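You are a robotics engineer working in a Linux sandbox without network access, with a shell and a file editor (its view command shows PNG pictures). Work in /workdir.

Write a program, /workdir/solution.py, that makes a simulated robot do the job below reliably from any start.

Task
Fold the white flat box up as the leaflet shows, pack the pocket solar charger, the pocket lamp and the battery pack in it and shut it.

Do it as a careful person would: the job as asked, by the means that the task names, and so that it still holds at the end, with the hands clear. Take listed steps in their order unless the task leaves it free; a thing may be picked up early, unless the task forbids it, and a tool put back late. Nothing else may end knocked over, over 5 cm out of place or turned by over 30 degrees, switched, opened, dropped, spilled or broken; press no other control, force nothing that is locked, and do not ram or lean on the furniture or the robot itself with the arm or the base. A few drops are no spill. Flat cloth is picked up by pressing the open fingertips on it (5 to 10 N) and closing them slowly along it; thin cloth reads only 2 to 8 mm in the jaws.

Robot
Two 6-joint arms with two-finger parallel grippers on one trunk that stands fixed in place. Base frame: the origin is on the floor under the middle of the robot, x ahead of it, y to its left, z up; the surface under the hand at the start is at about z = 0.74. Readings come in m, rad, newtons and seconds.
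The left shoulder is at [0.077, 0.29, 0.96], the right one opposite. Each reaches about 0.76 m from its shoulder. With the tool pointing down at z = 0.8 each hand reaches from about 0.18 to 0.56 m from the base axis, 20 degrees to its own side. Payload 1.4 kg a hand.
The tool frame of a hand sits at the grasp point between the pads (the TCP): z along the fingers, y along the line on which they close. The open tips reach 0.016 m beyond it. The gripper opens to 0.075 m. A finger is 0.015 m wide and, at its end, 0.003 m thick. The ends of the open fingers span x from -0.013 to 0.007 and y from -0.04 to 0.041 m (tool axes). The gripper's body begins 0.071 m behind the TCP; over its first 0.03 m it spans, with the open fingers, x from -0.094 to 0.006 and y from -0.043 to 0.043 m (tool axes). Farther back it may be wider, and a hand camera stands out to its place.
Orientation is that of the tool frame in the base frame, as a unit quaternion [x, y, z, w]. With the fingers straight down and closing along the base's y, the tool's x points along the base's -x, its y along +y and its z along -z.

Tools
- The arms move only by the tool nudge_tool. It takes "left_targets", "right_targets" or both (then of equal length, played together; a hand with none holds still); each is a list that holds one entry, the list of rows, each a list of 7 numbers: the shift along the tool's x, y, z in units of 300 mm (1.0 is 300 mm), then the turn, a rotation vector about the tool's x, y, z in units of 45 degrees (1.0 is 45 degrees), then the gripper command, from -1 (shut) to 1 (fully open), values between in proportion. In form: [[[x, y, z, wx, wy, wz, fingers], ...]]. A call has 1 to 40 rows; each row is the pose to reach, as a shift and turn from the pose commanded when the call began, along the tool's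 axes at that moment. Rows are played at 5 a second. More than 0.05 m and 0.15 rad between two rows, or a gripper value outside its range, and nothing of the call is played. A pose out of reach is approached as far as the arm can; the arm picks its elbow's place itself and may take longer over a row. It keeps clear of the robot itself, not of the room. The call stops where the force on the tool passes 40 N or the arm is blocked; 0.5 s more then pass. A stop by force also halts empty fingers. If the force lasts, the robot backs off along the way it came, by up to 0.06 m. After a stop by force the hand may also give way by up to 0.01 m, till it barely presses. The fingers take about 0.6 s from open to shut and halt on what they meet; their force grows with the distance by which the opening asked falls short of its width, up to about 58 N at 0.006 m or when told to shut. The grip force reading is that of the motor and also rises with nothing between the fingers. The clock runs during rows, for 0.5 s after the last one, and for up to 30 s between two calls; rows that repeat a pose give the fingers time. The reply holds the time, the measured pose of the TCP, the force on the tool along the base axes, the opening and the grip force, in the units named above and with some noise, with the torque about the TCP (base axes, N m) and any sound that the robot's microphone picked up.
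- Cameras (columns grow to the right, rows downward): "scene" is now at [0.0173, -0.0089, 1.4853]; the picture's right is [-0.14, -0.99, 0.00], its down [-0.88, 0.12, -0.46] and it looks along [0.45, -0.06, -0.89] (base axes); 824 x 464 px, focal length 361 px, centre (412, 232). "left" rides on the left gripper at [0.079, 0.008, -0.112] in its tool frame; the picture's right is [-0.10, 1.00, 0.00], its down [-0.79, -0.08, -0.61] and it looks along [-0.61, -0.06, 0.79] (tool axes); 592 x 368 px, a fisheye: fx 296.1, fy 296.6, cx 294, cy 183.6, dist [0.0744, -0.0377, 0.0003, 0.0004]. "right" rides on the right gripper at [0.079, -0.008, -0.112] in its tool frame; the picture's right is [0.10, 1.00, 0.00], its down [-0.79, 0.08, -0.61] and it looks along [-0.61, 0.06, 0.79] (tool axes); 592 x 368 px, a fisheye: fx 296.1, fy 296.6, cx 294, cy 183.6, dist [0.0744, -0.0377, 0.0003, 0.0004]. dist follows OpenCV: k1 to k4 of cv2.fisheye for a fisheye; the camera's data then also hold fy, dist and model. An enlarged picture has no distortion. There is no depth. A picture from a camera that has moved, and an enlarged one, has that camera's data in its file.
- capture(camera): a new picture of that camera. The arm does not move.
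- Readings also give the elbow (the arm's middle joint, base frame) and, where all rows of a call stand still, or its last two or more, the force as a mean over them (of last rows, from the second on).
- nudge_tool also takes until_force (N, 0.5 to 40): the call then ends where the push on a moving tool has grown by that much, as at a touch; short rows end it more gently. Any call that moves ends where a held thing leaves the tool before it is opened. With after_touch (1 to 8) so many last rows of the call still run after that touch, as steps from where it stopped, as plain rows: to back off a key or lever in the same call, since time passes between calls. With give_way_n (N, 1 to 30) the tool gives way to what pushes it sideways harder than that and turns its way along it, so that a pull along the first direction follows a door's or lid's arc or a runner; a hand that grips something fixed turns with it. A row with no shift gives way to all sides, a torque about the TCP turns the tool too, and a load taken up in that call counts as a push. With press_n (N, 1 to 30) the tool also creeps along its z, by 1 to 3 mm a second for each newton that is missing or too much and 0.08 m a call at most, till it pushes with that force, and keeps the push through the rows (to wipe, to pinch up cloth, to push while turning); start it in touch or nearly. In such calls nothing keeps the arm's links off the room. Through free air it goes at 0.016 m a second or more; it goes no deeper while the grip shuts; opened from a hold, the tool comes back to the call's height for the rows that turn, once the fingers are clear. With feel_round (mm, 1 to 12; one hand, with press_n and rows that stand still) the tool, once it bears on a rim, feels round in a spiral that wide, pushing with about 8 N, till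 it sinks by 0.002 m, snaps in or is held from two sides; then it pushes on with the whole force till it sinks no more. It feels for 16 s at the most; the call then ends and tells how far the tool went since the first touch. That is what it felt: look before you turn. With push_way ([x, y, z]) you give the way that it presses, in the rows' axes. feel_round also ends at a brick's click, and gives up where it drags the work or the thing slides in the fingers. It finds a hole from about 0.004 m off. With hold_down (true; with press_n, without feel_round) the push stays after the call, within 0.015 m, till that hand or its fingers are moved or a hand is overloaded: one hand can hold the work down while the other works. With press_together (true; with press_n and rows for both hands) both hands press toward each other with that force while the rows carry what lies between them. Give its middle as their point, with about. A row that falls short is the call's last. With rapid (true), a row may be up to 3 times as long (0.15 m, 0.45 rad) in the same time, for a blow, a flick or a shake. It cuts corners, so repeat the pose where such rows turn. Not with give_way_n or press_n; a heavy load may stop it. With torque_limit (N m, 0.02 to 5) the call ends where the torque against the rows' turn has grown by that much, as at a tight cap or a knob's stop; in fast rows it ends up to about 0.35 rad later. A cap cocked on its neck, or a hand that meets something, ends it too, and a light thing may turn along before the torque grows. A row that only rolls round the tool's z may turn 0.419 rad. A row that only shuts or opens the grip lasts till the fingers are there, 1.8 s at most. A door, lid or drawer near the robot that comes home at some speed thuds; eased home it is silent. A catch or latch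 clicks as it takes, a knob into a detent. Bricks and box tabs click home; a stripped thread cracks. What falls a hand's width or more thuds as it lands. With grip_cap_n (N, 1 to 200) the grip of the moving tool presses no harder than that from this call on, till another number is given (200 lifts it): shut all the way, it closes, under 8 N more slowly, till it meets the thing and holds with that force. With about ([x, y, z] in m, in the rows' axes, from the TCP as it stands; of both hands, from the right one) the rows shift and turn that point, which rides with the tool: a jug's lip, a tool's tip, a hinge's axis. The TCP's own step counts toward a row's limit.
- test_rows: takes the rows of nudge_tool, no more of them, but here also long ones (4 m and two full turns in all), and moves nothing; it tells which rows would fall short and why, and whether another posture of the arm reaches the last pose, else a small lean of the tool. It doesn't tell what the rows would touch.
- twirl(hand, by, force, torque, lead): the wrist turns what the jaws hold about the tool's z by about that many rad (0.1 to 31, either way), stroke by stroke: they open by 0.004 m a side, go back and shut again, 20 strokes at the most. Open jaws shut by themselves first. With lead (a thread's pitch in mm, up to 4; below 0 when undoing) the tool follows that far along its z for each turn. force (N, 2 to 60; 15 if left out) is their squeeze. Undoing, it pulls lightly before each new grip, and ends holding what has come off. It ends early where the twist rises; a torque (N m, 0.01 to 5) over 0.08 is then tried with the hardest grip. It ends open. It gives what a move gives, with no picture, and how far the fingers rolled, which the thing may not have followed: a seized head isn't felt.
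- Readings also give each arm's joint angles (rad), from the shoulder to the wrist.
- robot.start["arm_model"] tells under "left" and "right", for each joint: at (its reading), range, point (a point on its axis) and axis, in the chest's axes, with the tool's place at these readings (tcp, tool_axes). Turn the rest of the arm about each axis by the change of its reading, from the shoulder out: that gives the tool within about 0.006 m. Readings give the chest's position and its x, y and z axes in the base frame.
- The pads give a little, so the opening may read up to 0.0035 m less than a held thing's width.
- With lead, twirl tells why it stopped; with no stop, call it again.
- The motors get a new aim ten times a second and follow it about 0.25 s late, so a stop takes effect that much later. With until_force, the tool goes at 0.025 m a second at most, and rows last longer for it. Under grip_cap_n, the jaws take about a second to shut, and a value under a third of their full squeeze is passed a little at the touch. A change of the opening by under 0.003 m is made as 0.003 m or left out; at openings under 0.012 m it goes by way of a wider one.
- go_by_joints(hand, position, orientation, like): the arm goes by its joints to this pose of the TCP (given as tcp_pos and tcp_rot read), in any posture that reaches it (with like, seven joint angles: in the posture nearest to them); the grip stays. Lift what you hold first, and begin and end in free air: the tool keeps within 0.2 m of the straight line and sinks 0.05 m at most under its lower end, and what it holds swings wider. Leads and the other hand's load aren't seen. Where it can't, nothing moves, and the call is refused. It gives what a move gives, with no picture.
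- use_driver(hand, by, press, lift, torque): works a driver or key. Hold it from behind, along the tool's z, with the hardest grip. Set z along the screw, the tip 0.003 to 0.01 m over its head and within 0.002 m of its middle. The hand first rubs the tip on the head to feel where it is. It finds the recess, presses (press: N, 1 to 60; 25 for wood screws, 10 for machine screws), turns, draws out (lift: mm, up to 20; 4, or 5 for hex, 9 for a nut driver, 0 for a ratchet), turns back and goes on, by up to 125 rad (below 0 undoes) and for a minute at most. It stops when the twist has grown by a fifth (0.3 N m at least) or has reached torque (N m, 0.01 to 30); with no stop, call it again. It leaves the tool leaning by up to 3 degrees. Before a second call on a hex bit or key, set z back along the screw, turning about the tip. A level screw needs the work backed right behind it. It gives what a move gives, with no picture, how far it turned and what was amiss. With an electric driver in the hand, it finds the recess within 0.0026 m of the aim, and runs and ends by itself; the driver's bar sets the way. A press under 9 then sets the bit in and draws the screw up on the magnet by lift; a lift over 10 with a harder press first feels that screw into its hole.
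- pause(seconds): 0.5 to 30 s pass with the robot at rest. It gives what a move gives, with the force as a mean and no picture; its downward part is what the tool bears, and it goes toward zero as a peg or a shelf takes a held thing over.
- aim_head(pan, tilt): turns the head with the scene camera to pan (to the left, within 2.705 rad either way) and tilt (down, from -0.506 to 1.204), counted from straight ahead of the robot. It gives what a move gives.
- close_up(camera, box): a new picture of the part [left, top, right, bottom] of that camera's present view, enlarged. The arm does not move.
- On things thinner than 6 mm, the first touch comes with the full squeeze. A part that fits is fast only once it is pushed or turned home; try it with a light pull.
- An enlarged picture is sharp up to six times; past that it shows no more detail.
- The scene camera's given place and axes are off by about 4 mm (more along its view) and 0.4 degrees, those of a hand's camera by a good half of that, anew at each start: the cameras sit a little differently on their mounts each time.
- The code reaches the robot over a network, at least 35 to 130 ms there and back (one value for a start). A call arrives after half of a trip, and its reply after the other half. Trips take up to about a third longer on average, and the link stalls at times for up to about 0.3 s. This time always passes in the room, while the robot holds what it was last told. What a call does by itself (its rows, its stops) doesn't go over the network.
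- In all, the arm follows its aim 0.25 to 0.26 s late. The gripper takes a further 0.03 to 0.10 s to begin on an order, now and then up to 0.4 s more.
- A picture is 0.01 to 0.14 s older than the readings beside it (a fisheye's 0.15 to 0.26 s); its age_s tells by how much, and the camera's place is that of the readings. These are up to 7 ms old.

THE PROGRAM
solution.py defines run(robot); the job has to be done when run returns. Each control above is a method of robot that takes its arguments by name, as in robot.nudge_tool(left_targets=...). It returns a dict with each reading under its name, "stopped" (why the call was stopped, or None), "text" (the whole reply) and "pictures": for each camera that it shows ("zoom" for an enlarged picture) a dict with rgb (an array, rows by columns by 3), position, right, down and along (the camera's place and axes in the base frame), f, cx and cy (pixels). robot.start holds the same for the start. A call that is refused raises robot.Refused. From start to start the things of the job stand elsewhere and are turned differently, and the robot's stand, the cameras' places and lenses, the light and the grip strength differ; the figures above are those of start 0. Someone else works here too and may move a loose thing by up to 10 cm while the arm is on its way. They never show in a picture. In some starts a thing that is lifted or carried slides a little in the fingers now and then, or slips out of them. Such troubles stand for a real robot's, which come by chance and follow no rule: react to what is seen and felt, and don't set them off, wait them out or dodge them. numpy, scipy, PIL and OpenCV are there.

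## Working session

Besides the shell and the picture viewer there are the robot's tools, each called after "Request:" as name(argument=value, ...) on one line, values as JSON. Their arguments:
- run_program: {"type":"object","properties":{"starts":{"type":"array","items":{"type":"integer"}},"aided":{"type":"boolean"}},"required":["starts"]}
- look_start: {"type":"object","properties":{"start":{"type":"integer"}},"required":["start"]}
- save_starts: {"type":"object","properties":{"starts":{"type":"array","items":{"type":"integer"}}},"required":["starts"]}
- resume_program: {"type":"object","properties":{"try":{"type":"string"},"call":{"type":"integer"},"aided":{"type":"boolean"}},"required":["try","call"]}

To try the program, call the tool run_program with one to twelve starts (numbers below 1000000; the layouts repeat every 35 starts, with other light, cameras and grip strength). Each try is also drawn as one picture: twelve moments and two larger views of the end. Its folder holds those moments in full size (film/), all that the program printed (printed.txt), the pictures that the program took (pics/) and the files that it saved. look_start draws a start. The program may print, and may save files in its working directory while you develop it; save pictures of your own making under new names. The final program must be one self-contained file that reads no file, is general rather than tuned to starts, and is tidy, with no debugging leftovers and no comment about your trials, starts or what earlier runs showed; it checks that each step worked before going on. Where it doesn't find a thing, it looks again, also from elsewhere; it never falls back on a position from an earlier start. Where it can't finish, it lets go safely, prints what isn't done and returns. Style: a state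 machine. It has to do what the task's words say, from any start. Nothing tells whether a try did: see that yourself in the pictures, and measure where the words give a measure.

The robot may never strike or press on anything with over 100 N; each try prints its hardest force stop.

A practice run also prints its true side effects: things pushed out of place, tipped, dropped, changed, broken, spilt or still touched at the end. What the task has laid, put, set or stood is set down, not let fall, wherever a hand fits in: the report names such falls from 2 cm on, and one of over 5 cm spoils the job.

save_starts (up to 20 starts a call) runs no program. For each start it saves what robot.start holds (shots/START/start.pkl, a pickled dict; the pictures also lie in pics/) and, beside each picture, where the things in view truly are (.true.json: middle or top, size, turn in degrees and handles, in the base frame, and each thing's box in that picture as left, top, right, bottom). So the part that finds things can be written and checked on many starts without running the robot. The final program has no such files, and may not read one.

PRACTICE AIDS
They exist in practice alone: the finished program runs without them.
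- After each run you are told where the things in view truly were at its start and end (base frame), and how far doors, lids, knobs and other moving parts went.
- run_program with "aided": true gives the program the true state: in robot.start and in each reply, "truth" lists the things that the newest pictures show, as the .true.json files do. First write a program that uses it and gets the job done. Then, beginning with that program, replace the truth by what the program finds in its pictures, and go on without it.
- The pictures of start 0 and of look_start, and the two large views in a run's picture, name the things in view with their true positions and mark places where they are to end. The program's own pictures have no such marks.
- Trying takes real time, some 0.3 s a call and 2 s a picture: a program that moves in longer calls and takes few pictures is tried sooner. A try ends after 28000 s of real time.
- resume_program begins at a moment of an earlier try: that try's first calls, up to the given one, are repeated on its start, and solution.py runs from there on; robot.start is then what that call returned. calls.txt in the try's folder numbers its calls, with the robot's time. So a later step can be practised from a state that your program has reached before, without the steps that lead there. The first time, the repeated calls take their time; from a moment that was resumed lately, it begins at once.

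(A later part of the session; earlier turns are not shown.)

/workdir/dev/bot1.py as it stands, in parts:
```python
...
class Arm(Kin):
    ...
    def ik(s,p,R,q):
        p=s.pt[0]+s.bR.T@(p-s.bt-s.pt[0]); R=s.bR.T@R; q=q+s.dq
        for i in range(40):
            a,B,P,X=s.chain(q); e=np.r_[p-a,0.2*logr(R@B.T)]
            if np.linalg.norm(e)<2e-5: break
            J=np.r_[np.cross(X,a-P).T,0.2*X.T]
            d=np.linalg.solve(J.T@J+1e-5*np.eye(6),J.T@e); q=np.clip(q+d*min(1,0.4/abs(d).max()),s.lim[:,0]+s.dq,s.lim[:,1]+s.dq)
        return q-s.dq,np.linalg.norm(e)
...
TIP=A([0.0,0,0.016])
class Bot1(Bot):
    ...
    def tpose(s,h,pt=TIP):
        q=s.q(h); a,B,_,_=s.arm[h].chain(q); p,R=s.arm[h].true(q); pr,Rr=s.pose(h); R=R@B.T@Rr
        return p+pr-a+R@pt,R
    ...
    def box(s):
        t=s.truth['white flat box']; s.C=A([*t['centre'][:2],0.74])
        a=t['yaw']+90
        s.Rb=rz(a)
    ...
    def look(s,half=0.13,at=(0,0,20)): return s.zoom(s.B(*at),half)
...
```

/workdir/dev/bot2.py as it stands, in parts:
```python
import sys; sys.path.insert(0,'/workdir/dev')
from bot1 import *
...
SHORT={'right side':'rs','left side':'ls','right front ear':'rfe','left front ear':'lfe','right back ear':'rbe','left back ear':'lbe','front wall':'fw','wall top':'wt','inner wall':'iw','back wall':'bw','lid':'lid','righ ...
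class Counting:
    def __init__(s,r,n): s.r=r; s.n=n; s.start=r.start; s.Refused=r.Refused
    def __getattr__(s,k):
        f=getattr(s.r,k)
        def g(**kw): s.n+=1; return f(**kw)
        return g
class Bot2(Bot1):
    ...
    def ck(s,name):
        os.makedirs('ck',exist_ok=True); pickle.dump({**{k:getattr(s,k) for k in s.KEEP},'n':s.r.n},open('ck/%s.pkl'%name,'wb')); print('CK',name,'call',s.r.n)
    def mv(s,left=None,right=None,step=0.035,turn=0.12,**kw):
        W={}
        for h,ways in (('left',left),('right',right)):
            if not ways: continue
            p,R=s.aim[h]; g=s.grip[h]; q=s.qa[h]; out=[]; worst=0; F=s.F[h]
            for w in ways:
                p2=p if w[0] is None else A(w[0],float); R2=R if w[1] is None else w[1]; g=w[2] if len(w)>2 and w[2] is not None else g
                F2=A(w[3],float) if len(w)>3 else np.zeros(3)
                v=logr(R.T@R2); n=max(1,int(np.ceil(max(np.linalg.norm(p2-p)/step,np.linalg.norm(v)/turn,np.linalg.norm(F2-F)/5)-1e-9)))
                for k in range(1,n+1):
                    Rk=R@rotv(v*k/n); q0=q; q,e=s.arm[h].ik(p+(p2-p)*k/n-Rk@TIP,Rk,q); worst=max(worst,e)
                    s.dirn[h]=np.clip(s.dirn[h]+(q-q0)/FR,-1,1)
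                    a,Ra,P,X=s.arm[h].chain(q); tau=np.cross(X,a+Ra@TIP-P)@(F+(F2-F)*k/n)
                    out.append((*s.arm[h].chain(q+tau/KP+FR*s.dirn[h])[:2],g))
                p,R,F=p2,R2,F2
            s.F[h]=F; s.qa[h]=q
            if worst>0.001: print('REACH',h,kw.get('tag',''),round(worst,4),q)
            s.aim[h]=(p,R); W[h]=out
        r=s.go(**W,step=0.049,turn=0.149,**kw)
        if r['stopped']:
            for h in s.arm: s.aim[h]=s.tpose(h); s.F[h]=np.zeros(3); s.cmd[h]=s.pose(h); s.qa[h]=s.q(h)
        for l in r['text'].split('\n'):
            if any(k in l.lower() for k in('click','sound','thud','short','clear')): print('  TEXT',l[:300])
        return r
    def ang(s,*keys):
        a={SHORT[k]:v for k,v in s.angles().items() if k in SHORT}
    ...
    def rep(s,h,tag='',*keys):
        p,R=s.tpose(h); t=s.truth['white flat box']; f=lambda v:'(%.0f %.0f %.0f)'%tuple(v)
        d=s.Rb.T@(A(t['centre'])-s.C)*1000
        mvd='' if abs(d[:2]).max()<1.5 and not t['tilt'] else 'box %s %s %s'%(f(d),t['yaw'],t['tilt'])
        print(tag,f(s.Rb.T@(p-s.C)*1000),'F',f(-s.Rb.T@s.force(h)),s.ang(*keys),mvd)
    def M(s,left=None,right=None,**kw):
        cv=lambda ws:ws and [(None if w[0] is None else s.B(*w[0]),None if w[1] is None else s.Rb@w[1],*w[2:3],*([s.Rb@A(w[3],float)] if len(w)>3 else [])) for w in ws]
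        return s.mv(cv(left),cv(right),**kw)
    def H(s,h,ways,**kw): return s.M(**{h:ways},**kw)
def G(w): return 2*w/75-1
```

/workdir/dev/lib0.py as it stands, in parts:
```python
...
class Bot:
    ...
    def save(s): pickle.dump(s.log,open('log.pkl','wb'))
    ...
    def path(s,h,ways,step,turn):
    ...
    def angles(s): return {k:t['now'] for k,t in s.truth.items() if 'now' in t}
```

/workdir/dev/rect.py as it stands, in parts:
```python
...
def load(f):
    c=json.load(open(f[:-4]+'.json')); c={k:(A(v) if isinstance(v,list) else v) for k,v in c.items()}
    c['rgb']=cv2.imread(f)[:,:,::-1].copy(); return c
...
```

View /workdir/pics/a.png

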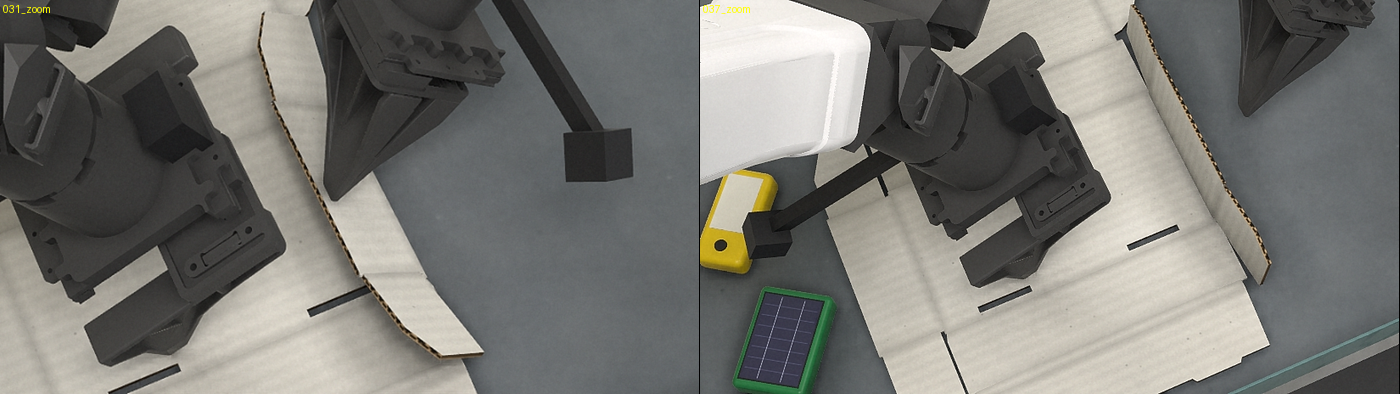

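```bash
cd /workdir; cat >> dev/bot2.py <<'E'
MIR=np.diag([1.,-1,1])
def mir(ways,s):
    # ways are written for the right hand on the right half
    if s<0: return ways
    return [(None if w[0] is None else MIR@A(w[0],float),None if w[1] is None else MIR@w[1]@MIR,*w[2:3],*([MIR@A(w[3],float)] if len(w)>3 else [])) for w in ways]
HAND={-1:'right',1:'left'}
RH=rx(-25)@rz(-90)@DOWN
def hold(b,s,v=40,f=24):
    # the other hand holds while hand s works
    h=HAND[-s]
    b.H(h,mir([((0,v,80),RH,1),((0,v,15),RH)],s)); b.H(h,mir([((0,v,3),RH),((0,v,3),RH,1,[0,-2,-f])],s),step=0.004)
def unhold(b,s,v=40):
    b.H(HAND[-s],mir([((0,v,3),RH),((0,v,80),RH),((0,170,130),RH)],s))
def side(b,s,push=15,top=12):
    h=HAND[s]; k=h[0]+'s'; go=lambda w,**kw:b.H(h,mir(w,s),**kw); R=rx(5)@DOWN
    go([((0,-152,100),R,-1),((0,-152,12),R)])
    go([((0,-152,-1),R,-1,[0,0,-2]),((0,-143,-1),R,-1,[0,1,-3]),((0,-141,-1),R,-1,[0,5,-4]),((0,-139,-1),R,-1,[0,push,-3])],step=0.004)
    W=[]
    for a in (3,7,11,15,20,25,30,35,40,45,50):
        t=np.radians(a); F=push*A([0,np.cos(t),-np.sin(t)])+(1+min(a/15,1)*2.5)*A([0,np.sin(t),np.cos(t)])
        W.append(((0,-94-45*np.cos(t),-1.5+45*np.sin(t)),R,-1,F))
    go(W); b.rep(h,'lift',k)
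    go([(None,R),((0,-160,25),R)]); b.rep(h,'off',k)
    R=rx(40)@DOWN
    go([((0,-160,25),R,-1),((0,-155,10),R)]); go([((0,-150,2),R),((0,-135,2),R),((0,-125,18),R,-1,[0,3,3])],step=0.006); b.rep(h,'under',k)
    def arc(a,f=4,r=33):
        t=np.radians(a); n=A([0,np.sin(t),np.cos(t)]); return (A([0,-96.5-r*np.cos(t),1.5+r*np.sin(t)])-n*3.5,R,-1,n*f)
    go([arc(a) for a in (60,75,90,105,120,135)]+[arc(150,8),arc(150,top)],step=0.01); b.rep(h,'over',k,h[0]+'fe')
    go([arc(x,0) for x in range(150,59,-20)]+[((0,-140,30),R),((0,-140,80),R)],step=0.015); b.rep(h,'off',k,h[0]+'fe',h[0]+'be')
def ear(b,s,e,gap=18):
    # e=-1 front, +1 back
    h=HAND[s]; k=h[0]+'s'; ke=h[0]+('fe' if e<0 else 'be'); go=lambda w,**kw:b.H(h,mir(w,s),**kw); R=DOWN; z=28
    P=lambda u,v,z=z:((u,v-37.5,z),R,1)
    pts=[(-92,-124),(-92,-100),(-90,-80),(-78,-63),(-45,-62)] if e<0 else [(82,-124),(82,-100),(78,-80),(62,-63),(30,-62)]
    go([P(*pts[0],80),P(*pts[0])])
    for p in pts[1:]: go([P(*p)],step=0.01); b.rep(h,p,k,ke)
    u=-35 if e<0 else 21
    go([((u,-99+w/2-(w-gap)*0.65,z),R,G(w)) for w in np.linspace(75,gap,7)]*1+[(None,R)]*2); b.rep(h,'pinch',k,ke); print(b.last[h+'_grip_width'])
    b.look(0.1,(0,80*s,10))
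    go([((u,-99+gap/2,z),R,G(gap)),((u,-99+gap/2,70),R,G(gap))],step=0.015); b.rep(h,'off',k,ke)
E
cat > dev/e13.py <<'E'
import sys; sys.path.insert(0,'/workdir/dev')
from bot2 import *
def run(robot):
    b=Bot2(robot)
    b.M(left=[((0,0,80),RH,1),((0,0,15),RH)]); b.M(left=[((0,0,3),RH),((0,0,3),RH,1,[0,0,-6])],step=0.004); b.look()
    for v in (-15,-30,-45): b.M(left=[((0,v,3),RH,1,[0,-2,-6])],step=0.005); b.rep('left','drag','rs')
    b.M(left=[(None,RH),((0,-40,40),RH)]); b.look(); b.box()
    hold(b,-1); side(b,-1); b.M(right=[((0,-170,130),DOWN)]); unhold(b,-1)
    hold(b,1); b.look(); side(b,1); b.ck('sides')
    ear(b,1,-1); ear(b,1,1); b.M(left=[((0,170,130),DOWN)]); b.look()
    b.save()
E
cp dev/e13.py solution.py
```

```text
(no output)
```

Request:
run_program(starts=[63], aided=true)

```text
start 63: the program ran to its end; ended at 85 s after 49 calls; force stops 0; side effects: pk box is still touched; pk box right side is still touched; picture: runs/016_start63/film.png
truly, at the start (base frame, m): white flat box middle [0.378, -0.088, 0.741], turned -90.0 degrees; pocket solar charger middle [0.356, 0.105, 0.748], turned 56.0 degrees; white flat box inside top [0.38, -0.088, 0.743], turned -90.0 degrees; pocket lamp middle [0.453, 0.107, 0.749], turned -126.0 degrees; battery pack middle [0.548, 0.113, 0.749], turned -26.0 degrees; white flat box front wall middle [0.299, -0.088, 0.741], turned to -0.0 degrees (shut 90.0, open 0.0); white flat box wall top middle [0.273, -0.088, 0.741], turned to -0.0 degrees (shut 90.0, open 0.0); white flat box inner wall middle [0.248, -0.088, 0.741], turned to -0.0 degrees (shut 90.0, open 0.0); white flat box right front ear middle [0.297, -0.207, 0.741], turned to -0.0 degrees (shut 90.0, open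 0.0); white flat box right side middle [0.378, -0.207, 0.741], turned to 0.0 degrees (shut 90.0, open 0.0); white flat box left front ear middle [0.297, 0.031, 0.741], turned to -0.0 degrees (shut 90.0, open 0.0); white flat box back wall middle [0.458, -0.088, 0.741], turned to -0.0 degrees (shut 90.0, open 0.0); white flat box left side middle [0.378, 0.031, 0.741], turned to 0.0 degrees (shut 90.0, open 0.0); white flat box right back ear middle [0.457, -0.207, 0.741], turned to 0.0 degrees (shut 90.0, open 0.0); white flat box left back ear middle [0.457, 0.031, 0.741], turned to 0.0 degrees (shut 90.0, open 0.0); white flat box lid middle [0.532, -0.088, 0.741], turned to -0.0 degrees (shut 90.0, open 0.0)
truly, at the end (base frame, m): white flat box middle [0.389, -0.038, 0.742], turned -93.0 degrees; pocket solar charger middle [0.352, 0.131, 0.748], turned 87.0 degrees; white flat box inside top [0.39, -0.038, 0.743], turned -93.0 degrees; pocket lamp middle [0.453, 0.123, 0.749], turned -106.0 degrees; battery pack middle [0.548, 0.122, 0.749], turned -24.0 degrees; white flat box right side middle [0.382, -0.157, 0.741], turned to 0.1 degrees (shut 90.0, open 0.0); white flat box right front ear middle [0.3, -0.152, 0.742], turned to 0.0 degrees (shut 90.0, open 0.0); white flat box right back ear middle [0.461, -0.161, 0.742], turned to 0.2 degrees (shut 90.0, open 0.0); white flat box front wall middle [0.309, -0.033, 0.742], turned to 0.0 degrees (shut 90.0, open 0.0); white flat box back wall middle [0.468, -0.042, 0.742], turned to 0.1 degrees (shut 90.0, open 0.0); white flat box wall top middle [0.284, -0.032, 0.742], turned to 0.0 degrees (shut 90.0, open 0.0); white flat box inner wall middle [0.258, -0.031, 0.742], turned to 0.0 degrees (shut 90.0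, open 0.0); white flat box right lid wing middle [0.538, -0.154, 0.742], turned to 0.0 degrees (shut 90.0, open 0.0); white flat box lid middle [0.542, -0.046, 0.742], turned to 0.0 degrees (shut 90.0, open 0.0); white flat box left side middle [0.395, 0.081, 0.742], turned to 0.4 degrees (shut 90.0, open 0.0); white flat box left front ear middle [0.314, 0.086, 0.742], turned to 0.1 degrees (shut 90.0, open 0.0)
truly, parts that move: white flat box front wall turns from 90 (shut) to 0 (open) degrees: -0 at the start, -0 to -0 on the way, 0 at the end; white flat box wall top turns from 90 (shut) to 0 (open) degrees: -0 at the start, -0 to -0 on the way, 0 at the end; white flat box inner wall turns from 90 (shut) to 0 (open) degrees: -0 at the start, -0 to -0 on the way, 0 at the end; white flat box right front ear turns from 90 (shut) to 0 (open) degrees: -0 at the start, -0 to 0.2 on the way, 0 at the end; white flat box right side turns from 90 (shut) to 0 (open) degrees: 0 at the start, 0 to 0.1 on the way, 0.1 at the end; white flat box left front ear turns from 90 (shut) to 0 (open) degrees: -0 at the start, -0 to 0.1 on the way, 0.1 at the end; white flat box back wall turns from 90 (shut) to 0 (open) degrees: -0 at the start, -0.3 to 0.1 on the way, 0.1 at the end; white flat box left side turns from 90 (shut) to 0 (open) degrees: 0 at the start, 0 to 0.4 on the way, 0.4 at the end
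  TEXT left hand out of reach, approached as far as the arm can: row 15 (row 15: the arm would meet the other arm; short by 0.017 m and 0.052 rad)
  TEXT left hand out of reach, approached as far as the arm can: row 3 (row 3: the arm would meet the other arm; short by 0.005 m and 0.0 rad)
  TEXT left hand out of reach, approached as far as the arm can: row 1 (row 1: the arm would meet the other arm; short by 0.01 m and 0.017 rad)
drag (-15 83 100) F (-0 -2 -1) rs 0 
  TEXT left hand out of reach, approached as far as the arm can: row 1 (row 1: the arm would meet the other arm; short by 0.005 m and 0.0 rad)
drag (-15 83 99) F (-1 -3 -2) rs 0 
  TEXT left hand out of reach, approached as far as the arm can: row 1 (row 1: the arm would meet the other arm; short by 0.005 m and 0.0 rad)
drag (-15 83 99) F (-1 -2 -2) rs 0 
  TEXT left hand out of reach, approached as far as the arm can: row 1 (row 1: the arm would meet the other arm; short by 0.007 m and 0.017 rad)
lift (2 -89 24) F (0 4 0) rs -0 box (11 51 14) -93.0 5
off (1 -161 25) F (0 -1 0) rs -0 box (11 50 2) -93.0 0
under (-2 -111 31) F (-0 -1 0) rs -0 box (11 50 2) -93.0 0
over (-9 -69 2) F (-1 0 -1) rs -0 rfe 0 box (11 50 1) -93.0 0
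off (-1 -141 81) F (-0 0 -0) rs -0 rfe 0 rbe 0 box (11 50 1) -93.0 0
lift (-32 173 95) F (-0 0 0) ls 0 box (11 50 1) -93.0 0
off (-61 271 93) F (-1 1 -0) ls 0 box (11 50 1) -93.0 0
under (-44 220 101) F (-0 -0 -1) ls 0 box (11 50 2) -93.0 0
over (-59 188 56) F (0 0 -0) ls 0 lfe 0 box (11 50 2) -93.0 0
off (-53 249 146) F (0 0 1) ls 0 lfe 0 lbe 0 box (11 50 2) -93.0 0
CK sides call 31
(-92, -100) (-145 230 96) F (0 -1 0) ls 0 lfe 0 box (11 50 2) -93.0 0
(-90, -80) (-139 210 97) F (0 0 1) ls 0 lfe 0 box (11 50 2) -93.0 0
(-78, -63) (-124 196 94) F (1 -1 1) ls 0 lfe 0 box (11 50 2) -93.0 0
(-45, -62) (-91 203 93) F (0 1 1) ls 0 lfe 0 box (11 50 2) -93.0 0
pinch (-81 195 93) F (1 0 1) ls 0 lfe 0 box (11 50 2) -93.0 0
0.0176
off (-77 194 135) F (1 -0 1) ls 0 lfe 0 box (11 50 2) -93.0 0
(82, -100) (24 265 88) F (1 0 -0) ls 0 lbe 0 box (11 50 2) -93.0 0
(78, -80) (24 244 87) F (1 -1 -1) ls 0 lbe 0 box (11 50 2) -93.0 0
(62, -63) (13 225 88) F (-1 -0 -0) ls 0 lbe 0 box (11 50 2) -93.0 0
(30, -62) (-18 219 90) F (-0 0 0) ls 0 lbe 0 box (11 50 2) -93.0 0
pinch (-26 208 90) F (0 -1 -0) ls 0 lbe 0 box (11 50 2) -93.0 0
0.0176
off (-23 206 133) F (0 -0 -0) ls 0 lbe 0 box (11 50 2) -93.0 0
```

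```bash
cd /workdir; python3 - <<'E'
s=open('dev/bot2.py').read()
s=s.replace("""print('  TEXT',l[:300])
        return r""","""print('  TEXT',l[:300])
        if 'out of reach' in r['text'] or r['stopped']: raise Abort()
        return r""").replace("class Counting:","class Abort(Exception): pass\nclass Counting:")
s+='''
def exp(f,ck=None):
    def run(robot):
        b=Bot2(robot,ck)
        try: f(b)
        except Abort: print('ABORT at call',b.r.n); b.look()
        b.save(); b.r.aim_head(pan=1.6,tilt=0)
    return run
'''
open('dev/bot2.py','w').write(s)
E
cat > dev/e13.py <<'E'
import sys; sys.path.insert(0,'/workdir/dev')
from bot2 import *
def f(b):
    b.M(right=[((0,-190,150),DOWN)])
    b.M(left=[((0,0,80),RH,1),((0,0,15),RH)]); b.M(left=[((0,0,3),RH),((0,0,3),RH,1,[0,0,-6])],step=0.004); b.look()
    for v in (-15,-30,-45): b.M(left=[((0,v,3),RH,1,[0,-2,-6])],step=0.005); b.rep('left','drag','rs')
    b.M(left=[(None,RH),((0,-40,40),RH)]); b.look(); b.box()
    hold(b,-1); side(b,-1); b.M(right=[((0,-170,130),DOWN)]); unhold(b,-1)
    hold(b,1); b.look(); side(b,1); b.ck('sides')
    ear(b,1,-1); ear(b,1,1); b.M(left=[((0,170,130),DOWN)]); b.look()
run=exp(f)
E
cp dev/e13.py solution.py
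```

```text
(no output)
```

Request:
run_program(starts=[63], aided=true)

```text
start 63: the program ran to its end; ended at 92 s after 51 calls; force stops 0; side effects: pk box is still touched; picture: runs/017_start63/film.png
truly, at the start (base frame, m): white flat box middle [0.378, -0.088, 0.741], turned -90.0 degrees; pocket solar charger middle [0.356, 0.105, 0.748], turned 56.0 degrees; white flat box inside top [0.38, -0.088, 0.743], turned -90.0 degrees; pocket lamp middle [0.453, 0.107, 0.749], turned -126.0 degrees; battery pack middle [0.548, 0.113, 0.749], turned -26.0 degrees; white flat box front wall middle [0.299, -0.088, 0.741], turned to -0.0 degrees (shut 90.0, open 0.0); white flat box wall top middle [0.273, -0.088, 0.741], turned to -0.0 degrees (shut 90.0, open 0.0); white flat box inner wall middle [0.248, -0.088, 0.741], turned to -0.0 degrees (shut 90.0, open 0.0); white flat box right front ear middle [0.297, -0.207, 0.741], turned to -0.0 degrees (shut 90.0, open 0.0); white flat box right side middle [0.378, -0.207, 0.741], turned to 0.0 degrees (shut 90.0, open 0.0); white flat box left front ear middle [0.297, 0.031, 0.741], turned to -0.0 degrees (shut 90.0, open 0.0); white flat box back wall middle [0.458, -0.088, 0.741], turned to -0.0 degrees (shut 90.0, open 0.0); white flat box left side middle [0.378, 0.031, 0.741], turned to 0.0 degrees (shut 90.0, open 0.0); white flat box right back ear middle [0.457, -0.207, 0.741], turned to 0.0 degrees (shut 90.0, open 0.0); white flat box left back ear middle [0.457, 0.031, 0.741], turned to 0.0 degrees (shut 90.0, open 0.0); white flat box lid middle [0.532, -0.088, 0.741], turned to -0.0 degrees (shut 90.0, open 0.0)
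truly, at the end (base frame, m): white flat box middle [0.379, -0.089, 0.741], turned -90.0 degrees; pocket solar charger middle [0.356, 0.105, 0.748], turned 56.0 degrees; white flat box inside top [0.38, -0.089, 0.743], turned -90.0 degrees; pocket lamp middle [0.376, 0.151, 0.749], turned -127.0 degrees; battery pack middle [0.548, 0.113, 0.749], turned -26.0 degrees; white flat box right side middle [0.378, -0.192, 0.763], turned to 72.4 degrees (shut 90.0, open 0.0); white flat box front wall middle [0.299, -0.089, 0.742], turned to 0.0 degrees (shut 90.0, open 0.0); white flat box right front ear middle [0.297, -0.192, 0.763], turned to -0.5 degrees (shut 90.0, open 0.0); white flat box back wall middle [0.458, -0.089, 0.741], turned to 0.1 degrees (shut 90.0, open 0.0); white flat box right back ear middle [0.457, -0.192, 0.763], turned to -0.5 degrees (shut 90.0, open 0.0); white flat box wall top middle [0.273, -0.089, 0.742], turned to -0.0 degrees (shut 90.0, open 0.0); white flat box inner wall middle [0.248, -0.089, 0.742], turned to -0.0 degrees (shut 90.0, open 0.0); white flat box left side middle [0.379, 0.03, 0.743], turned to 4.2 degrees (shut 90.0, open 0.0); white flat box lid middle [0.532, -0.089, 0.742], turned to -0.1 degrees (shut 90.0, open 0.0); white flat box left front ear middle [0.297, 0.03, 0.743], turned to -0.0 degrees (shut 90.0, open 0.0); white flat box right lid wing middle [0.534, -0.197, 0.742], turned to 0.1 degrees (shut 90.0, open 0.0)
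truly, parts that move: white flat box front wall turns from 90 (shut) to 0 (open) degrees: -0 at the start, -0 to -0 on the way, 0 at the end; white flat box wall top turns from 90 (shut) to 0 (open) degrees: -0 at the start, -0 to -0 on the way, -0 at the end; white flat box inner wall turns from 90 (shut) to 0 (open) degrees: -0 at the start, -0 to -0 on the way, -0 at the end; white flat box right front ear turns from 90 (shut) to 0 (open) degrees: -0 at the start, -9.3 to -0 on the way, -0.5 at the end; white flat box right side turns from 90 (shut) to 0 (open) degrees: 0 at the start, 0 to 139.7 on the way, 72.4 at the end; white flat box left front ear turns from 90 (shut) to 0 (open) degrees: -0 at the start, -0 to -0 on the way, -0 at the end; white flat box back wall turns from 90 (shut) to 0 (open) degrees: -0 at the start, -0 to 0.1 on the way, 0.1 at the end; white flat box left side turns from 90 (shut) to 0 (open) degrees: 0 at the start, 0 to 21.6 on the way, 4.2 at the end
drag (-2 -4 4) F (2 -4 -9) rs 0 
drag (-2 -6 3) F (2 -6 -8) rs 0 
drag (0 -13 3) F (1 -8 -10) rs 0 
lift (-1 -131 22) F (1 11 -2) rs 32 
off (1 -160 26) F (-1 -0 1) rs 10 
under (-2 -129 21) F (-0 5 0) rs 37 
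over (-1 -71 20) F (-0 5 -9) rs 140 rfe -9 
off (-0 -141 79) F (0 -1 0) rs 72 rfe -0 rbe -0 
lift (2 135 16) F (-2 -12 -2) ls 22 
off (-0 160 23) F (-2 2 -1) ls 4 
under (4 108 35) F (-2 -0 1) ls 4 
over (-11 74 2) F (0 -2 -4) ls 4 lfe 0 
off (-0 142 79) F (0 -0 1) ls 4 lfe 0 lbe 0 
CK sides call 32
(-92, -100) (-93 138 28) F (0 0 1) ls 4 lfe 0 
(-90, -80) (-91 117 27) F (1 -1 0) ls 4 lfe 0 
(-78, -63) (-80 99 28) F (2 -1 0) ls 4 lfe 0 
(-45, -62) (-46 99 29) F (1 -0 1) ls 4 lfe 0 
pinch (-36 91 28) F (-1 0 -0) ls 4 lfe 0 
0.0176
off (-35 91 68) F (0 -0 1) ls 4 lfe 0 
(82, -100) (83 136 27) F (3 -3 -1) ls 4 lbe 0 
(78, -80) (78 118 28) F (3 -2 -1) ls 4 lbe 0 
(62, -63) (62 101 25) F (-3 2 1) ls 4 lbe 0 
(30, -62) (28 100 26) F (-2 0 0) ls 4 lbe 0 
pinch (21 90 28) F (1 -1 -0) ls 4 lbe 0 
0.0176
off (20 91 70) F (0 0 0) ls 4 lbe 0
```

```bash
cd /workdir; cat > dev/e14.py <<'E'
import sys; sys.path.insert(0,'/workdir/dev')
from bot2 import *
def f(b):
    b.M(left=[((0,270,150),DOWN)]); b.look()
    for name,R,g,f in (('closed',DOWN,-1,3),('closed',DOWN,-1,10),('open',DOWN,1,6),('pad',rx(20)@DOWN,1,6),('padx',ry(-20)@DOWN,-1,6)):
        dz=13 if name=='pad' else 0
        b.M(right=[((0,-10,50),R,g),((0,-10,15+dz),R)]); b.M(right=[((0,-10,3+dz),R),((0,-10,3+dz),R,g,[0,0,-f])],step=0.004)
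        for v in (-25,-45): b.M(right=[((0,v,3+dz),R,g,[0,-f*0.8,-f])],step=0.005); b.rep('right',name,'rs')
        b.M(right=[(None,R),((0,-45,50),R)]); b.look(); b.box()
run=exp(f)
E
cp dev/e14.py solution.py
```

```text
(no output)
```

Request:
run_program(starts=[63], aided=true)

```text
start 63: the program ran to its end; ended at 38 s after 33 calls; force stops 0; side effects: none; picture: runs/018_start63/film.png
truly, at the start (base frame, m): white flat box middle [0.378, -0.088, 0.741], turned -90.0 degrees; pocket solar charger middle [0.356, 0.105, 0.748], turned 56.0 degrees; white flat box inside top [0.38, -0.088, 0.743], turned -90.0 degrees; pocket lamp middle [0.453, 0.107, 0.749], turned -126.0 degrees; battery pack middle [0.548, 0.113, 0.749], turned -26.0 degrees; white flat box front wall middle [0.299, -0.088, 0.741], turned to -0.0 degrees (shut 90.0, open 0.0); white flat box wall top middle [0.273, -0.088, 0.741], turned to -0.0 degrees (shut 90.0, open 0.0); white flat box inner wall middle [0.248, -0.088, 0.741], turned to -0.0 degrees (shut 90.0, open 0.0); white flat box right front ear middle [0.297, -0.207, 0.741], turned to -0.0 degrees (shut 90.0, open 0.0); white flat box right side middle [0.378, -0.207, 0.741], turned to 0.0 degrees (shut 90.0, open 0.0); white flat box left front ear middle [0.297, 0.031, 0.741], turned to -0.0 degrees (shut 90.0, open 0.0); white flat box back wall middle [0.458, -0.088, 0.741], turned to -0.0 degrees (shut 90.0, open 0.0); white flat box left side middle [0.378, 0.031, 0.741], turned to 0.0 degrees (shut 90.0, open 0.0); white flat box right back ear middle [0.457, -0.207, 0.741], turned to 0.0 degrees (shut 90.0, open 0.0); white flat box left back ear middle [0.457, 0.031, 0.741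], turned to 0.0 degrees (shut 90.0, open 0.0); white flat box lid middle [0.532, -0.088, 0.741], turned to -0.0 degrees (shut 90.0, open 0.0)
truly, at the end (base frame, m): white flat box middle [0.378, -0.124, 0.742], turned -88.0 degrees; pocket solar charger middle [0.356, 0.105, 0.748], turned 56.0 degrees; white flat box inside top [0.379, -0.124, 0.743], turned -88.0 degrees; pocket lamp middle [0.453, 0.107, 0.749], turned -126.0 degrees; battery pack middle [0.548, 0.113, 0.749], turned -26.0 degrees; white flat box right side middle [0.382, -0.244, 0.742], turned to 0.3 degrees (shut 90.0, open 0.0); white flat box front wall middle [0.299, -0.127, 0.742], turned to -0.0 degrees (shut 90.0, open 0.0); white flat box back wall middle [0.457, -0.122, 0.742], turned to 0.0 degrees (shut 90.0, open 0.0); white flat box wall top middle [0.273, -0.128, 0.742], turned to 0.1 degrees (shut 90.0, open 0.0); white flat box right front ear middle [0.3, -0.246, 0.742], turned to 0.1 degrees (shut 90.0, open 0.0); white flat box right back ear middle [0.461, -0.24, 0.742], turned to 0.2 degrees (shut 90.0, open 0.0); white flat box inner wall middle [0.247, -0.129, 0.742], turned to 0.1 degrees (shut 90.0, open 0.0); white flat box left side middle [0.374, -0.005, 0.742], turned to 0.2 degrees (shut 90.0, open 0.0); white flat box lid middle [0.531, -0.119, 0.742], turned to 0.0 degrees (shut 90.0, open 0.0); white flat box left front ear middle [0.292, -0.008, 0.742], turned to 0.1 degrees (shut 90.0, open 0.0); white flat box right lid wing middle [0.537, -0.227, 0.742], turned to 0.1 degrees (shut 90.0, open 0.0)
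truly, parts that move: white flat box front wall turns from 90 (shut) to 0 (open) degrees: -0 at the start, -0 to 0.1 on the way, -0 at the end; white flat box wall top turns from 90 (shut) to 0 (open) degrees: -0 at the start, -0 to 0.1 on the way, 0.1 at the end; white flat box inner wall turns from 90 (shut) to 0 (open) degrees: -0 at the start, -0 to 0.1 on the way, 0.1 at the end; white flat box right front ear turns from 90 (shut) to 0 (open) degrees: -0 at the start, -0 to 0.1 on the way, 0.1 at the end; white flat box right side turns from 90 (shut) to 0 (open) degrees: 0 at the start, 0 to 0.3 on the way, 0.3 at the end; white flat box left front ear turns from 90 (shut) to 0 (open) degrees: -0 at the start, -0 to 0.1 on the way, 0.1 at the end; white flat box back wall turns from 90 (shut) to 0 (open) degrees: -0 at the start, -0 to 0.1 on the way, 0 at the end; white flat box left side turns from 90 (shut) to 0 (open) degrees: 0 at the start, 0 to 0.2 on the way, 0.2 at the end
closed (1 -30 1) F (-1 -2 -1) rs 0 box (0 -2 1) -90.0 0
closed (1 -49 1) F (-1 -2 -1) rs 0 box (0 -6 1) -90.0 0
closed (1 -41 -0) F (0 -7 -10) rs 0 box (0 -7 1) -89.0 0
closed (0 -57 -0) F (-0 -7 -9) rs 0 box (0 -12 1) -89.0 0
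open (-0 -33 1) F (-1 -4 -6) rs 0 box (-0 -3 1) -89.0 0
open (-0 -52 1) F (-0 -2 -2) rs 0 box (-0 -7 1) -89.0 0
pad (1 -33 12) F (-2 -3 -5) rs 0 box (-0 -4 1) -89.0 0
pad (1 -56 12) F (-0 -3 -4) rs 0 box (-0 -6 1) -88.0 0
padx (-2 -33 2) F (-1 -3 -4) rs 0 box (-0 -3 1) -88.0 0
padx (-3 -49 2) F (0 -3 -5) rs 0 box (-0 -5 1) -88.0 0
```

```bash
cd /workdir; cat > dev/reach.py <<'E'
import sys; sys.path.insert(0,'/workdir/dev')
from bot2 import *
st=pickle.load(open('shots/28/start.pkl','rb'))
K=Arm(st,'right'); K.dq*=0; K.bt*=0; K.bR=np.eye(3)
def ok(p,R):
    q=K.at.copy(); q[0]=np.arctan2(p[1]+0.3,p[0]-0.06); q[1]=0.9;q[2]=1.4;q[3]=0.8; q[5]=0
    q,e=K.ik(p-R@TIP,R,q); m=np.minimum(q-K.lim[:,0],K.lim[:,1]-q)
    return e<1e-3 and m.min()>0.06,q,m
xs=np.arange(0.16,0.72,0.01)
for name,R in [('down',DOWN),('side40',rx(40)@DOWN),('side-25',rx(-25)@DOWN),('RH',MIR@RH@MIR),('jawx',rz(90)@DOWN),('back20',ry(20)@DOWN),('back20 jawx',ry(20)@rz(90)@DOWN),('back35 jawx',ry(35)@rz(90)@DOWN),('fwd25',ry(-25)@DOWN),('fwd25 jawx',ry(-25)@rz(90)@DOWN)]:
    s=name.ljust(12)
    for y in (0.15,0.05,-0.05,-0.15,-0.25,-0.35):
        g=[x for x in xs if ok(A([x,y,0.745]),R)[0]]
        s+=' y%.2f:'%y+('%.2f-%.2f'%(g[0],g[-1]) if g else '---------')
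    print(s)
E
python3 dev/reach.py
```

```text
down         y0.15:0.16-0.30 y0.05:0.16-0.42 y-0.05:0.16-0.48 y-0.15:0.16-0.53 y-0.25:0.16-0.54 y-0.35:0.16-0.54
side40       y0.15:0.16-0.47 y0.05:0.16-0.52 y-0.05:0.16-0.55 y-0.15:0.16-0.55 y-0.25:0.16-0.54 y-0.35:0.16-0.50
side-25      y0.15:--------- y0.05:0.16-0.25 y-0.05:0.16-0.40 y-0.15:0.16-0.48 y-0.25:0.16-0.52 y-0.35:0.16-0.55
RH           y0.15:0.16-0.43 y0.05:0.16-0.51 y-0.05:0.16-0.56 y-0.15:0.16-0.59 y-0.25:0.18-0.59 y-0.35:0.28-0.58
jawx         y0.15:0.16-0.26 y0.05:0.16-0.42 y-0.05:0.16-0.50 y-0.15:0.16-0.55 y-0.25:0.16-0.58 y-0.35:0.18-0.59
back20       y0.15:0.16-0.22 y0.05:0.16-0.33 y-0.05:0.16-0.39 y-0.15:0.16-0.43 y-0.25:0.16-0.45 y-0.35:0.16-0.45
back20 jawx  y0.15:0.16-0.17 y0.05:0.16-0.32 y-0.05:0.16-0.40 y-0.15:0.16-0.45 y-0.25:0.16-0.48 y-0.35:0.16-0.49
back35 jawx  y0.15:--------- y0.05:0.16-0.24 y-0.05:0.16-0.32 y-0.15:0.16-0.36 y-0.25:0.16-0.39 y-0.35:0.16-0.39
fwd25        y0.15:0.16-0.42 y0.05:0.16-0.53 y-0.05:0.16-0.60 y-0.15:0.16-0.64 y-0.25:0.24-0.66 y-0.35:0.24-0.66
fwd25 jawx   y0.15:0.16-0.38 y0.05:0.16-0.53 y-0.05:0.16-0.61 y-0.15:0.16-0.66 y-0.25:0.25-0.69 y-0.35:0.29-0.70
```

```bash
cd /workdir; python3 - <<'E'
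s=open('dev/bot2.py').read()
a=s.index("    W=[]\n    for a in (3,7"); z=s.index("    go([(None,R),((0,-160,25),R)])")
s=s[:a]+'''    def lift(a):
        t=np.radians(a); F=push*A([0,np.cos(t),-np.sin(t)])+(1+min(a/15,1)*3.5)*A([0,np.sin(t),np.cos(t)])
        return ((0,-92-45*np.cos(t),-1.5+45*np.sin(t)),R,-1,F)
    go([lift(a) for a in (4,9,15,22,30,38,46)]); b.rep(h,'lift',k)
    for a in (52,58,64):
        if b.tpose(h)[0][2]-0.74>0.025: break
        go([lift(a)]); b.rep(h,'lift',k)
'''+s[z:]
s=s.replace("push=15,top=12","push=17,top=18").replace("go([((0,-150,2),R),((0,-135,2),R),","go([((0,-152,0),R,-1,[0,0,-1]),((0,-135,0),R,-1,[0,2,-1]),").replace("[arc(150,8),arc(150,top)]","[arc(150,8),arc(150,top),arc(150,top)]")
open('dev/bot2.py','w').write(s)
E
cat > dev/e15.py <<'E'
import sys; sys.path.insert(0,'/workdir/dev')
from bot2 import *
def f(b):
    b.M(right=[((0,-190,150),DOWN)]); b.look()
    hold(b,-1); side(b,-1); b.M(right=[((0,-170,130),DOWN)]); unhold(b,-1)
    hold(b,1); b.look(); side(b,1); b.ck('sides')
    ear(b,1,-1); ear(b,1,1); b.M(left=[((0,170,130),DOWN)]); b.look()
run=exp(f)
E
cp dev/e15.py solution.py
```

```text
(no output)
```

Request:
run_program(starts=[63], aided=true)

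```text
start 63: the program ran to its end; ended at 85 s after 47 calls; force stops 0; side effects: pk box is still touched; picture: runs/019_start63/film.png
truly, at the start (base frame, m): white flat box middle [0.378, -0.088, 0.741], turned -90.0 degrees; pocket solar charger middle [0.356, 0.105, 0.748], turned 56.0 degrees; white flat box inside top [0.38, -0.088, 0.743], turned -90.0 degrees; pocket lamp middle [0.453, 0.107, 0.749], turned -126.0 degrees; battery pack middle [0.548, 0.113, 0.749], turned -26.0 degrees; white flat box front wall middle [0.299, -0.088, 0.741], turned to -0.0 degrees (shut 90.0, open 0.0); white flat box wall top middle [0.273, -0.088, 0.741], turned to -0.0 degrees (shut 90.0, open 0.0); white flat box inner wall middle [0.248, -0.088, 0.741], turned to -0.0 degrees (shut 90.0, open 0.0); white flat box right front ear middle [0.297, -0.207, 0.741], turned to -0.0 degrees (shut 90.0, open 0.0); white flat box right side middle [0.378, -0.207, 0.741], turned to 0.0 degrees (shut 90.0, open 0.0); white flat box left front ear middle [0.297, 0.031, 0.741], turned to -0.0 degrees (shut 90.0, open 0.0); white flat box back wall middle [0.458, -0.088, 0.741], turned to -0.0 degrees (shut 90.0, open 0.0); white flat box left side middle [0.378, 0.031, 0.741], turned to 0.0 degrees (shut 90.0, open 0.0); white flat box right back ear middle [0.457, -0.207, 0.741], turned to 0.0 degrees (shut 90.0, open 0.0); white flat box left back ear middle [0.457, 0.031, 0.741], turned to 0.0 degrees (shut 90.0, open 0.0); white flat box lid middle [0.532, -0.088, 0.741], turned to -0.0 degrees (shut 90.0, open 0.0)
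truly, at the end (base frame, m): white flat box middle [0.378, -0.088, 0.741], turned -90.0 degrees; pocket solar charger middle [0.356, 0.105, 0.748], turned 56.0 degrees; white flat box inside top [0.38, -0.088, 0.743], turned -90.0 degrees; pocket lamp middle [0.453, 0.107, 0.749], turned -126.0 degrees; battery pack middle [0.548, 0.113, 0.749], turned -26.0 degrees; white flat box right side middle [0.378, -0.19, 0.763], turned to 75.4 degrees (shut 90.0, open 0.0); white flat box front wall middle [0.299, -0.088, 0.742], turned to 0.0 degrees (shut 90.0, open 0.0); white flat box back wall middle [0.458, -0.088, 0.741], turned to 0.1 degrees (shut 90.0, open 0.0); white flat box right front ear middle [0.297, -0.193, 0.762], turned to -6.6 degrees (shut 90.0, open 0.0); white flat box right back ear middle [0.457, -0.193, 0.762], turned to -6.6 degrees (shut 90.0, open 0.0); white flat box wall top middle [0.273, -0.088, 0.742], turned to -0.0 degrees (shut 90.0, open 0.0); white flat box inner wall middle [0.248, -0.088, 0.742], turned to -0.0 degrees (shut 90.0, open 0.0); white flat box left side middle [0.378, 0.031, 0.743], turned to 2.7 degrees (shut 90.0, open 0.0); white flat box lid middle [0.532, -0.088, 0.742], turned to -0.1 degrees (shut 90.0, open 0.0); white flat box right lid wing middle [0.534, -0.197, 0.742], turned to -0.0 degrees (shut 90.0, open 0.0); white flat box left front ear middle [0.297, 0.031, 0.743], turned to 0.0 degrees (shut 90.0, open 0.0)
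truly, parts that move: white flat box front wall turns from 90 (shut) to 0 (open) degrees: -0 at the start, -0 to -0 on the way, 0 at the end; white flat box wall top turns from 90 (shut) to 0 (open) degrees: -0 at the start, -0 to -0 on the way, -0 at the end; white flat box inner wall turns from 90 (shut) to 0 (open) degrees: -0 at the start, -0 to -0 on the way, -0 at the end; white flat box right front ear turns from 90 (shut) to 0 (open) degrees: -0 at the start, -18.4 to -0 on the way, -6.6 at the end; white flat box right side turns from 90 (shut) to 0 (open) degrees: 0 at the start, 0 to 143.4 on the way, 75.4 at the end; white flat box left front ear turns from 90 (shut) to 0 (open) degrees: -0 at the start, -0 to -0 on the way, 0 at the end; white flat box back wall turns from 90 (shut) to 0 (open) degrees: -0 at the start, -0 to 0.1 on the way, 0.1 at the end; white flat box left side turns from 90 (shut) to 0 (open) degrees: 0 at the start, 0 to 18 on the way, 2.7 at the end
lift (0 -128 26) F (-2 15 -6) rs 38 
off (0 -160 23) F (1 0 -1) rs 14 
under (0 -124 21) F (0 3 2) rs 43 
over (-1 -70 18) F (0 7 -14) rs 143 rfe -18 
off (-1 -141 78) F (0 0 1) rs 76 rfe -7 rbe -7 
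lift (2 134 14) F (-3 -13 -1) ls 18 
lift (2 135 14) F (-1 -15 -2) ls 18 
lift (1 135 11) F (-1 -15 -2) ls 15 
lift (1 137 9) F (-2 -12 -2) ls 11 
off (2 160 25) F (-2 2 1) ls 4 
under (5 109 35) F (-1 1 -0) ls 3 
over (-12 75 1) F (-2 -4 -11) ls 3 lfe 0 
off (0 141 79) F (-0 0 1) ls 3 lfe 0 lbe 0 
CK sides call 28
(-92, -100) (-94 136 28) F (1 -2 -1) ls 3 lfe 0 
(-90, -80) (-91 117 28) F (1 -1 0) ls 3 lfe 0 
(-78, -63) (-79 100 27) F (1 -2 -0) ls 3 lfe 0 
(-45, -62) (-45 100 28) F (0 -0 1) ls 3 lfe 0 
pinch (-35 90 28) F (-1 1 1) ls 3 lfe 0 
0.0176
off (-36 91 70) F (0 -0 2) ls 3 lfe 0 
(82, -100) (80 137 30) F (2 -1 1) ls 3 lbe 0 
(78, -80) (77 117 28) F (4 -3 -1) ls 3 lbe 0 
(62, -63) (61 100 26) F (-2 2 -0) ls 3 lbe 0 
(30, -62) (29 98 26) F (-1 1 0) ls 3 lbe 0 
pinch (20 90 28) F (0 -1 -0) ls 3 lbe 0 
0.0176
off (22 89 69) F (1 -1 0) ls 3 lbe 0
```

```bash
cd /workdir; python3 - <<'E'
s=open('dev/bot2.py').read()
a=s.index("    def lift(a):"); z=s.index("    go([(None,R),((0,-160,25),R)])")
s=s[:a]+'''    lift=lambda z:((0,-92-np.sqrt(45**2-z*z),z),R,-1,[0,push,1.5])
    go([lift(z) for z in (2,5,9,13,17)]); b.rep(h,'lift',k); z=17
    for i in range(4):
        m=(b.tpose(h)[0][2]-0.74)*1000
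        if m>23: break
        z+=1+0.5*(25-m); go([lift(z)]); b.rep(h,'lift',k)
    if b.angles()[h+' side']<20: raise Abort()
'''+s[z:]
s=s.replace("push=17,top=18","push=16,top=18").replace("b.rep(h,'over',k,h[0]+'fe')","b.rep(h,'over',k,h[0]+'fe'); s>0 and b.r.pause(seconds=10)")
open('dev/bot2.py','w').write(s)
E

```

```text
(no output)
```

Request:
run_program(starts=[63], aided=true)

```text
start 63: the program ran to its end; ended at 48 s after 22 calls; force stops 0; side effects: pk box is still touched; picture: runs/020_start63/film.png
truly, at the start (base frame, m): white flat box middle [0.378, -0.088, 0.741], turned -90.0 degrees; pocket solar charger middle [0.356, 0.105, 0.748], turned 56.0 degrees; white flat box inside top [0.38, -0.088, 0.743], turned -90.0 degrees; pocket lamp middle [0.453, 0.107, 0.749], turned -126.0 degrees; battery pack middle [0.548, 0.113, 0.749], turned -26.0 degrees; white flat box front wall middle [0.299, -0.088, 0.741], turned to -0.0 degrees (shut 90.0, open 0.0); white flat box wall top middle [0.273, -0.088, 0.741], turned to -0.0 degrees (shut 90.0, open 0.0); white flat box inner wall middle [0.248, -0.088, 0.741], turned to -0.0 degrees (shut 90.0, open 0.0); white flat box right front ear middle [0.297, -0.207, 0.741], turned to -0.0 degrees (shut 90.0, open 0.0); white flat box right side middle [0.378, -0.207, 0.741], turned to 0.0 degrees (shut 90.0, open 0.0); white flat box left front ear middle [0.297, 0.031, 0.741], turned to -0.0 degrees (shut 90.0, open 0.0); white flat box back wall middle [0.458, -0.088, 0.741], turned to -0.0 degrees (shut 90.0, open 0.0); white flat box left side middle [0.378, 0.031, 0.741], turned to 0.0 degrees (shut 90.0, open 0.0); white flat box right back ear middle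 [0.457, -0.207, 0.741], turned to 0.0 degrees (shut 90.0, open 0.0); white flat box left back ear middle [0.457, 0.031, 0.741], turned to 0.0 degrees (shut 90.0, open 0.0); white flat box lid middle [0.532, -0.088, 0.741], turned to -0.0 degrees (shut 90.0, open 0.0)
truly, at the end (base frame, m): white flat box middle [0.378, -0.088, 0.741], turned -90.0 degrees; pocket solar charger middle [0.356, 0.105, 0.748], turned 56.0 degrees; white flat box inside top [0.38, -0.088, 0.743], turned -90.0 degrees; pocket lamp middle [0.453, 0.107, 0.749], turned -126.0 degrees; battery pack middle [0.548, 0.113, 0.749], turned -26.0 degrees; white flat box left side middle [0.378, 0.031, 0.746], turned to 10.2 degrees (shut 90.0, open 0.0); white flat box right side middle [0.378, -0.19, 0.763], turned to 75.3 degrees (shut 90.0, open 0.0); white flat box left back ear middle [0.457, 0.03, 0.746], turned to 0.1 degrees (shut 90.0, open 0.0); white flat box left front ear middle [0.297, 0.031, 0.745], turned to 0.0 degrees (shut 90.0, open 0.0); white flat box front wall middle [0.299, -0.088, 0.742], turned to 0.0 degrees (shut 90.0, open 0.0); white flat box back wall middle [0.458, -0.088, 0.742], turned to 0.1 degrees (shut 90.0, open 0.0); white flat box right back ear middle [0.457, -0.193, 0.763], turned to -5.7 degrees (shut 90.0, open 0.0); white flat box right front ear middle [0.297, -0.193, 0.763], turned to -5.7 degrees (shut 90.0, open 0.0); white flat box wall top middle [0.273, -0.088, 0.742], turned to -0.0 degrees (shut 90.0, open 0.0); white flat box inner wall middle [0.248, -0.088, 0.742], turned to -0.0 degrees (shut 90.0, open 0.0); white flat box left lid wing middle [0.534, 0.02, 0.742], turned to -0.0 degrees (shut 90.0, open 0.0)
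truly, parts that move: white flat box front wall turns from 90 (shut) to 0 (open) degrees: -0 at the start, -0 to -0 on the way, 0 at the end; white flat box wall top turns from 90 (shut) to 0 (open) degrees: -0 at the start, -0 to -0 on the way, -0 at the end; white flat box inner wall turns from 90 (shut) to 0 (open) degrees: -0 at the start, -0 to -0 on the way, -0 at the end; white flat box right front ear turns from 90 (shut) to 0 (open) degrees: -0 at the start, -17.5 to -0 on the way, -5.7 at the end; white flat box right side turns from 90 (shut) to 0 (open) degrees: 0 at the start, 0 to 143 on the way, 75.3 at the end; white flat box left front ear turns from 90 (shut) to 0 (open) degrees: -0 at the start, -0 to -0 on the way, 0 at the end; white flat box back wall turns from 90 (shut) to 0 (open) degrees: -0 at the start, -0 to 0.1 on the way, 0.1 at the end; white flat box left side turns from 90 (shut) to 0 (open) degrees: 0 at the start, 0 to 10.2 on the way, 10.2 at the end
lift (0 -126 28) F (1 13 -6) rs 42 
off (-2 -162 23) F (1 0 0) rs 17 
under (-0 -122 21) F (-1 3 2) rs 47 
over (-1 -71 17) F (-0 8 -13) rs 143 rfe -18 
off (-1 -141 78) F (0 0 0) rs 75 rfe -6 rbe -6 
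STOP  stopped in row 5 (left hand): the arm was blocked; the commanded pose is now the measured one
ABORT at call 20
```

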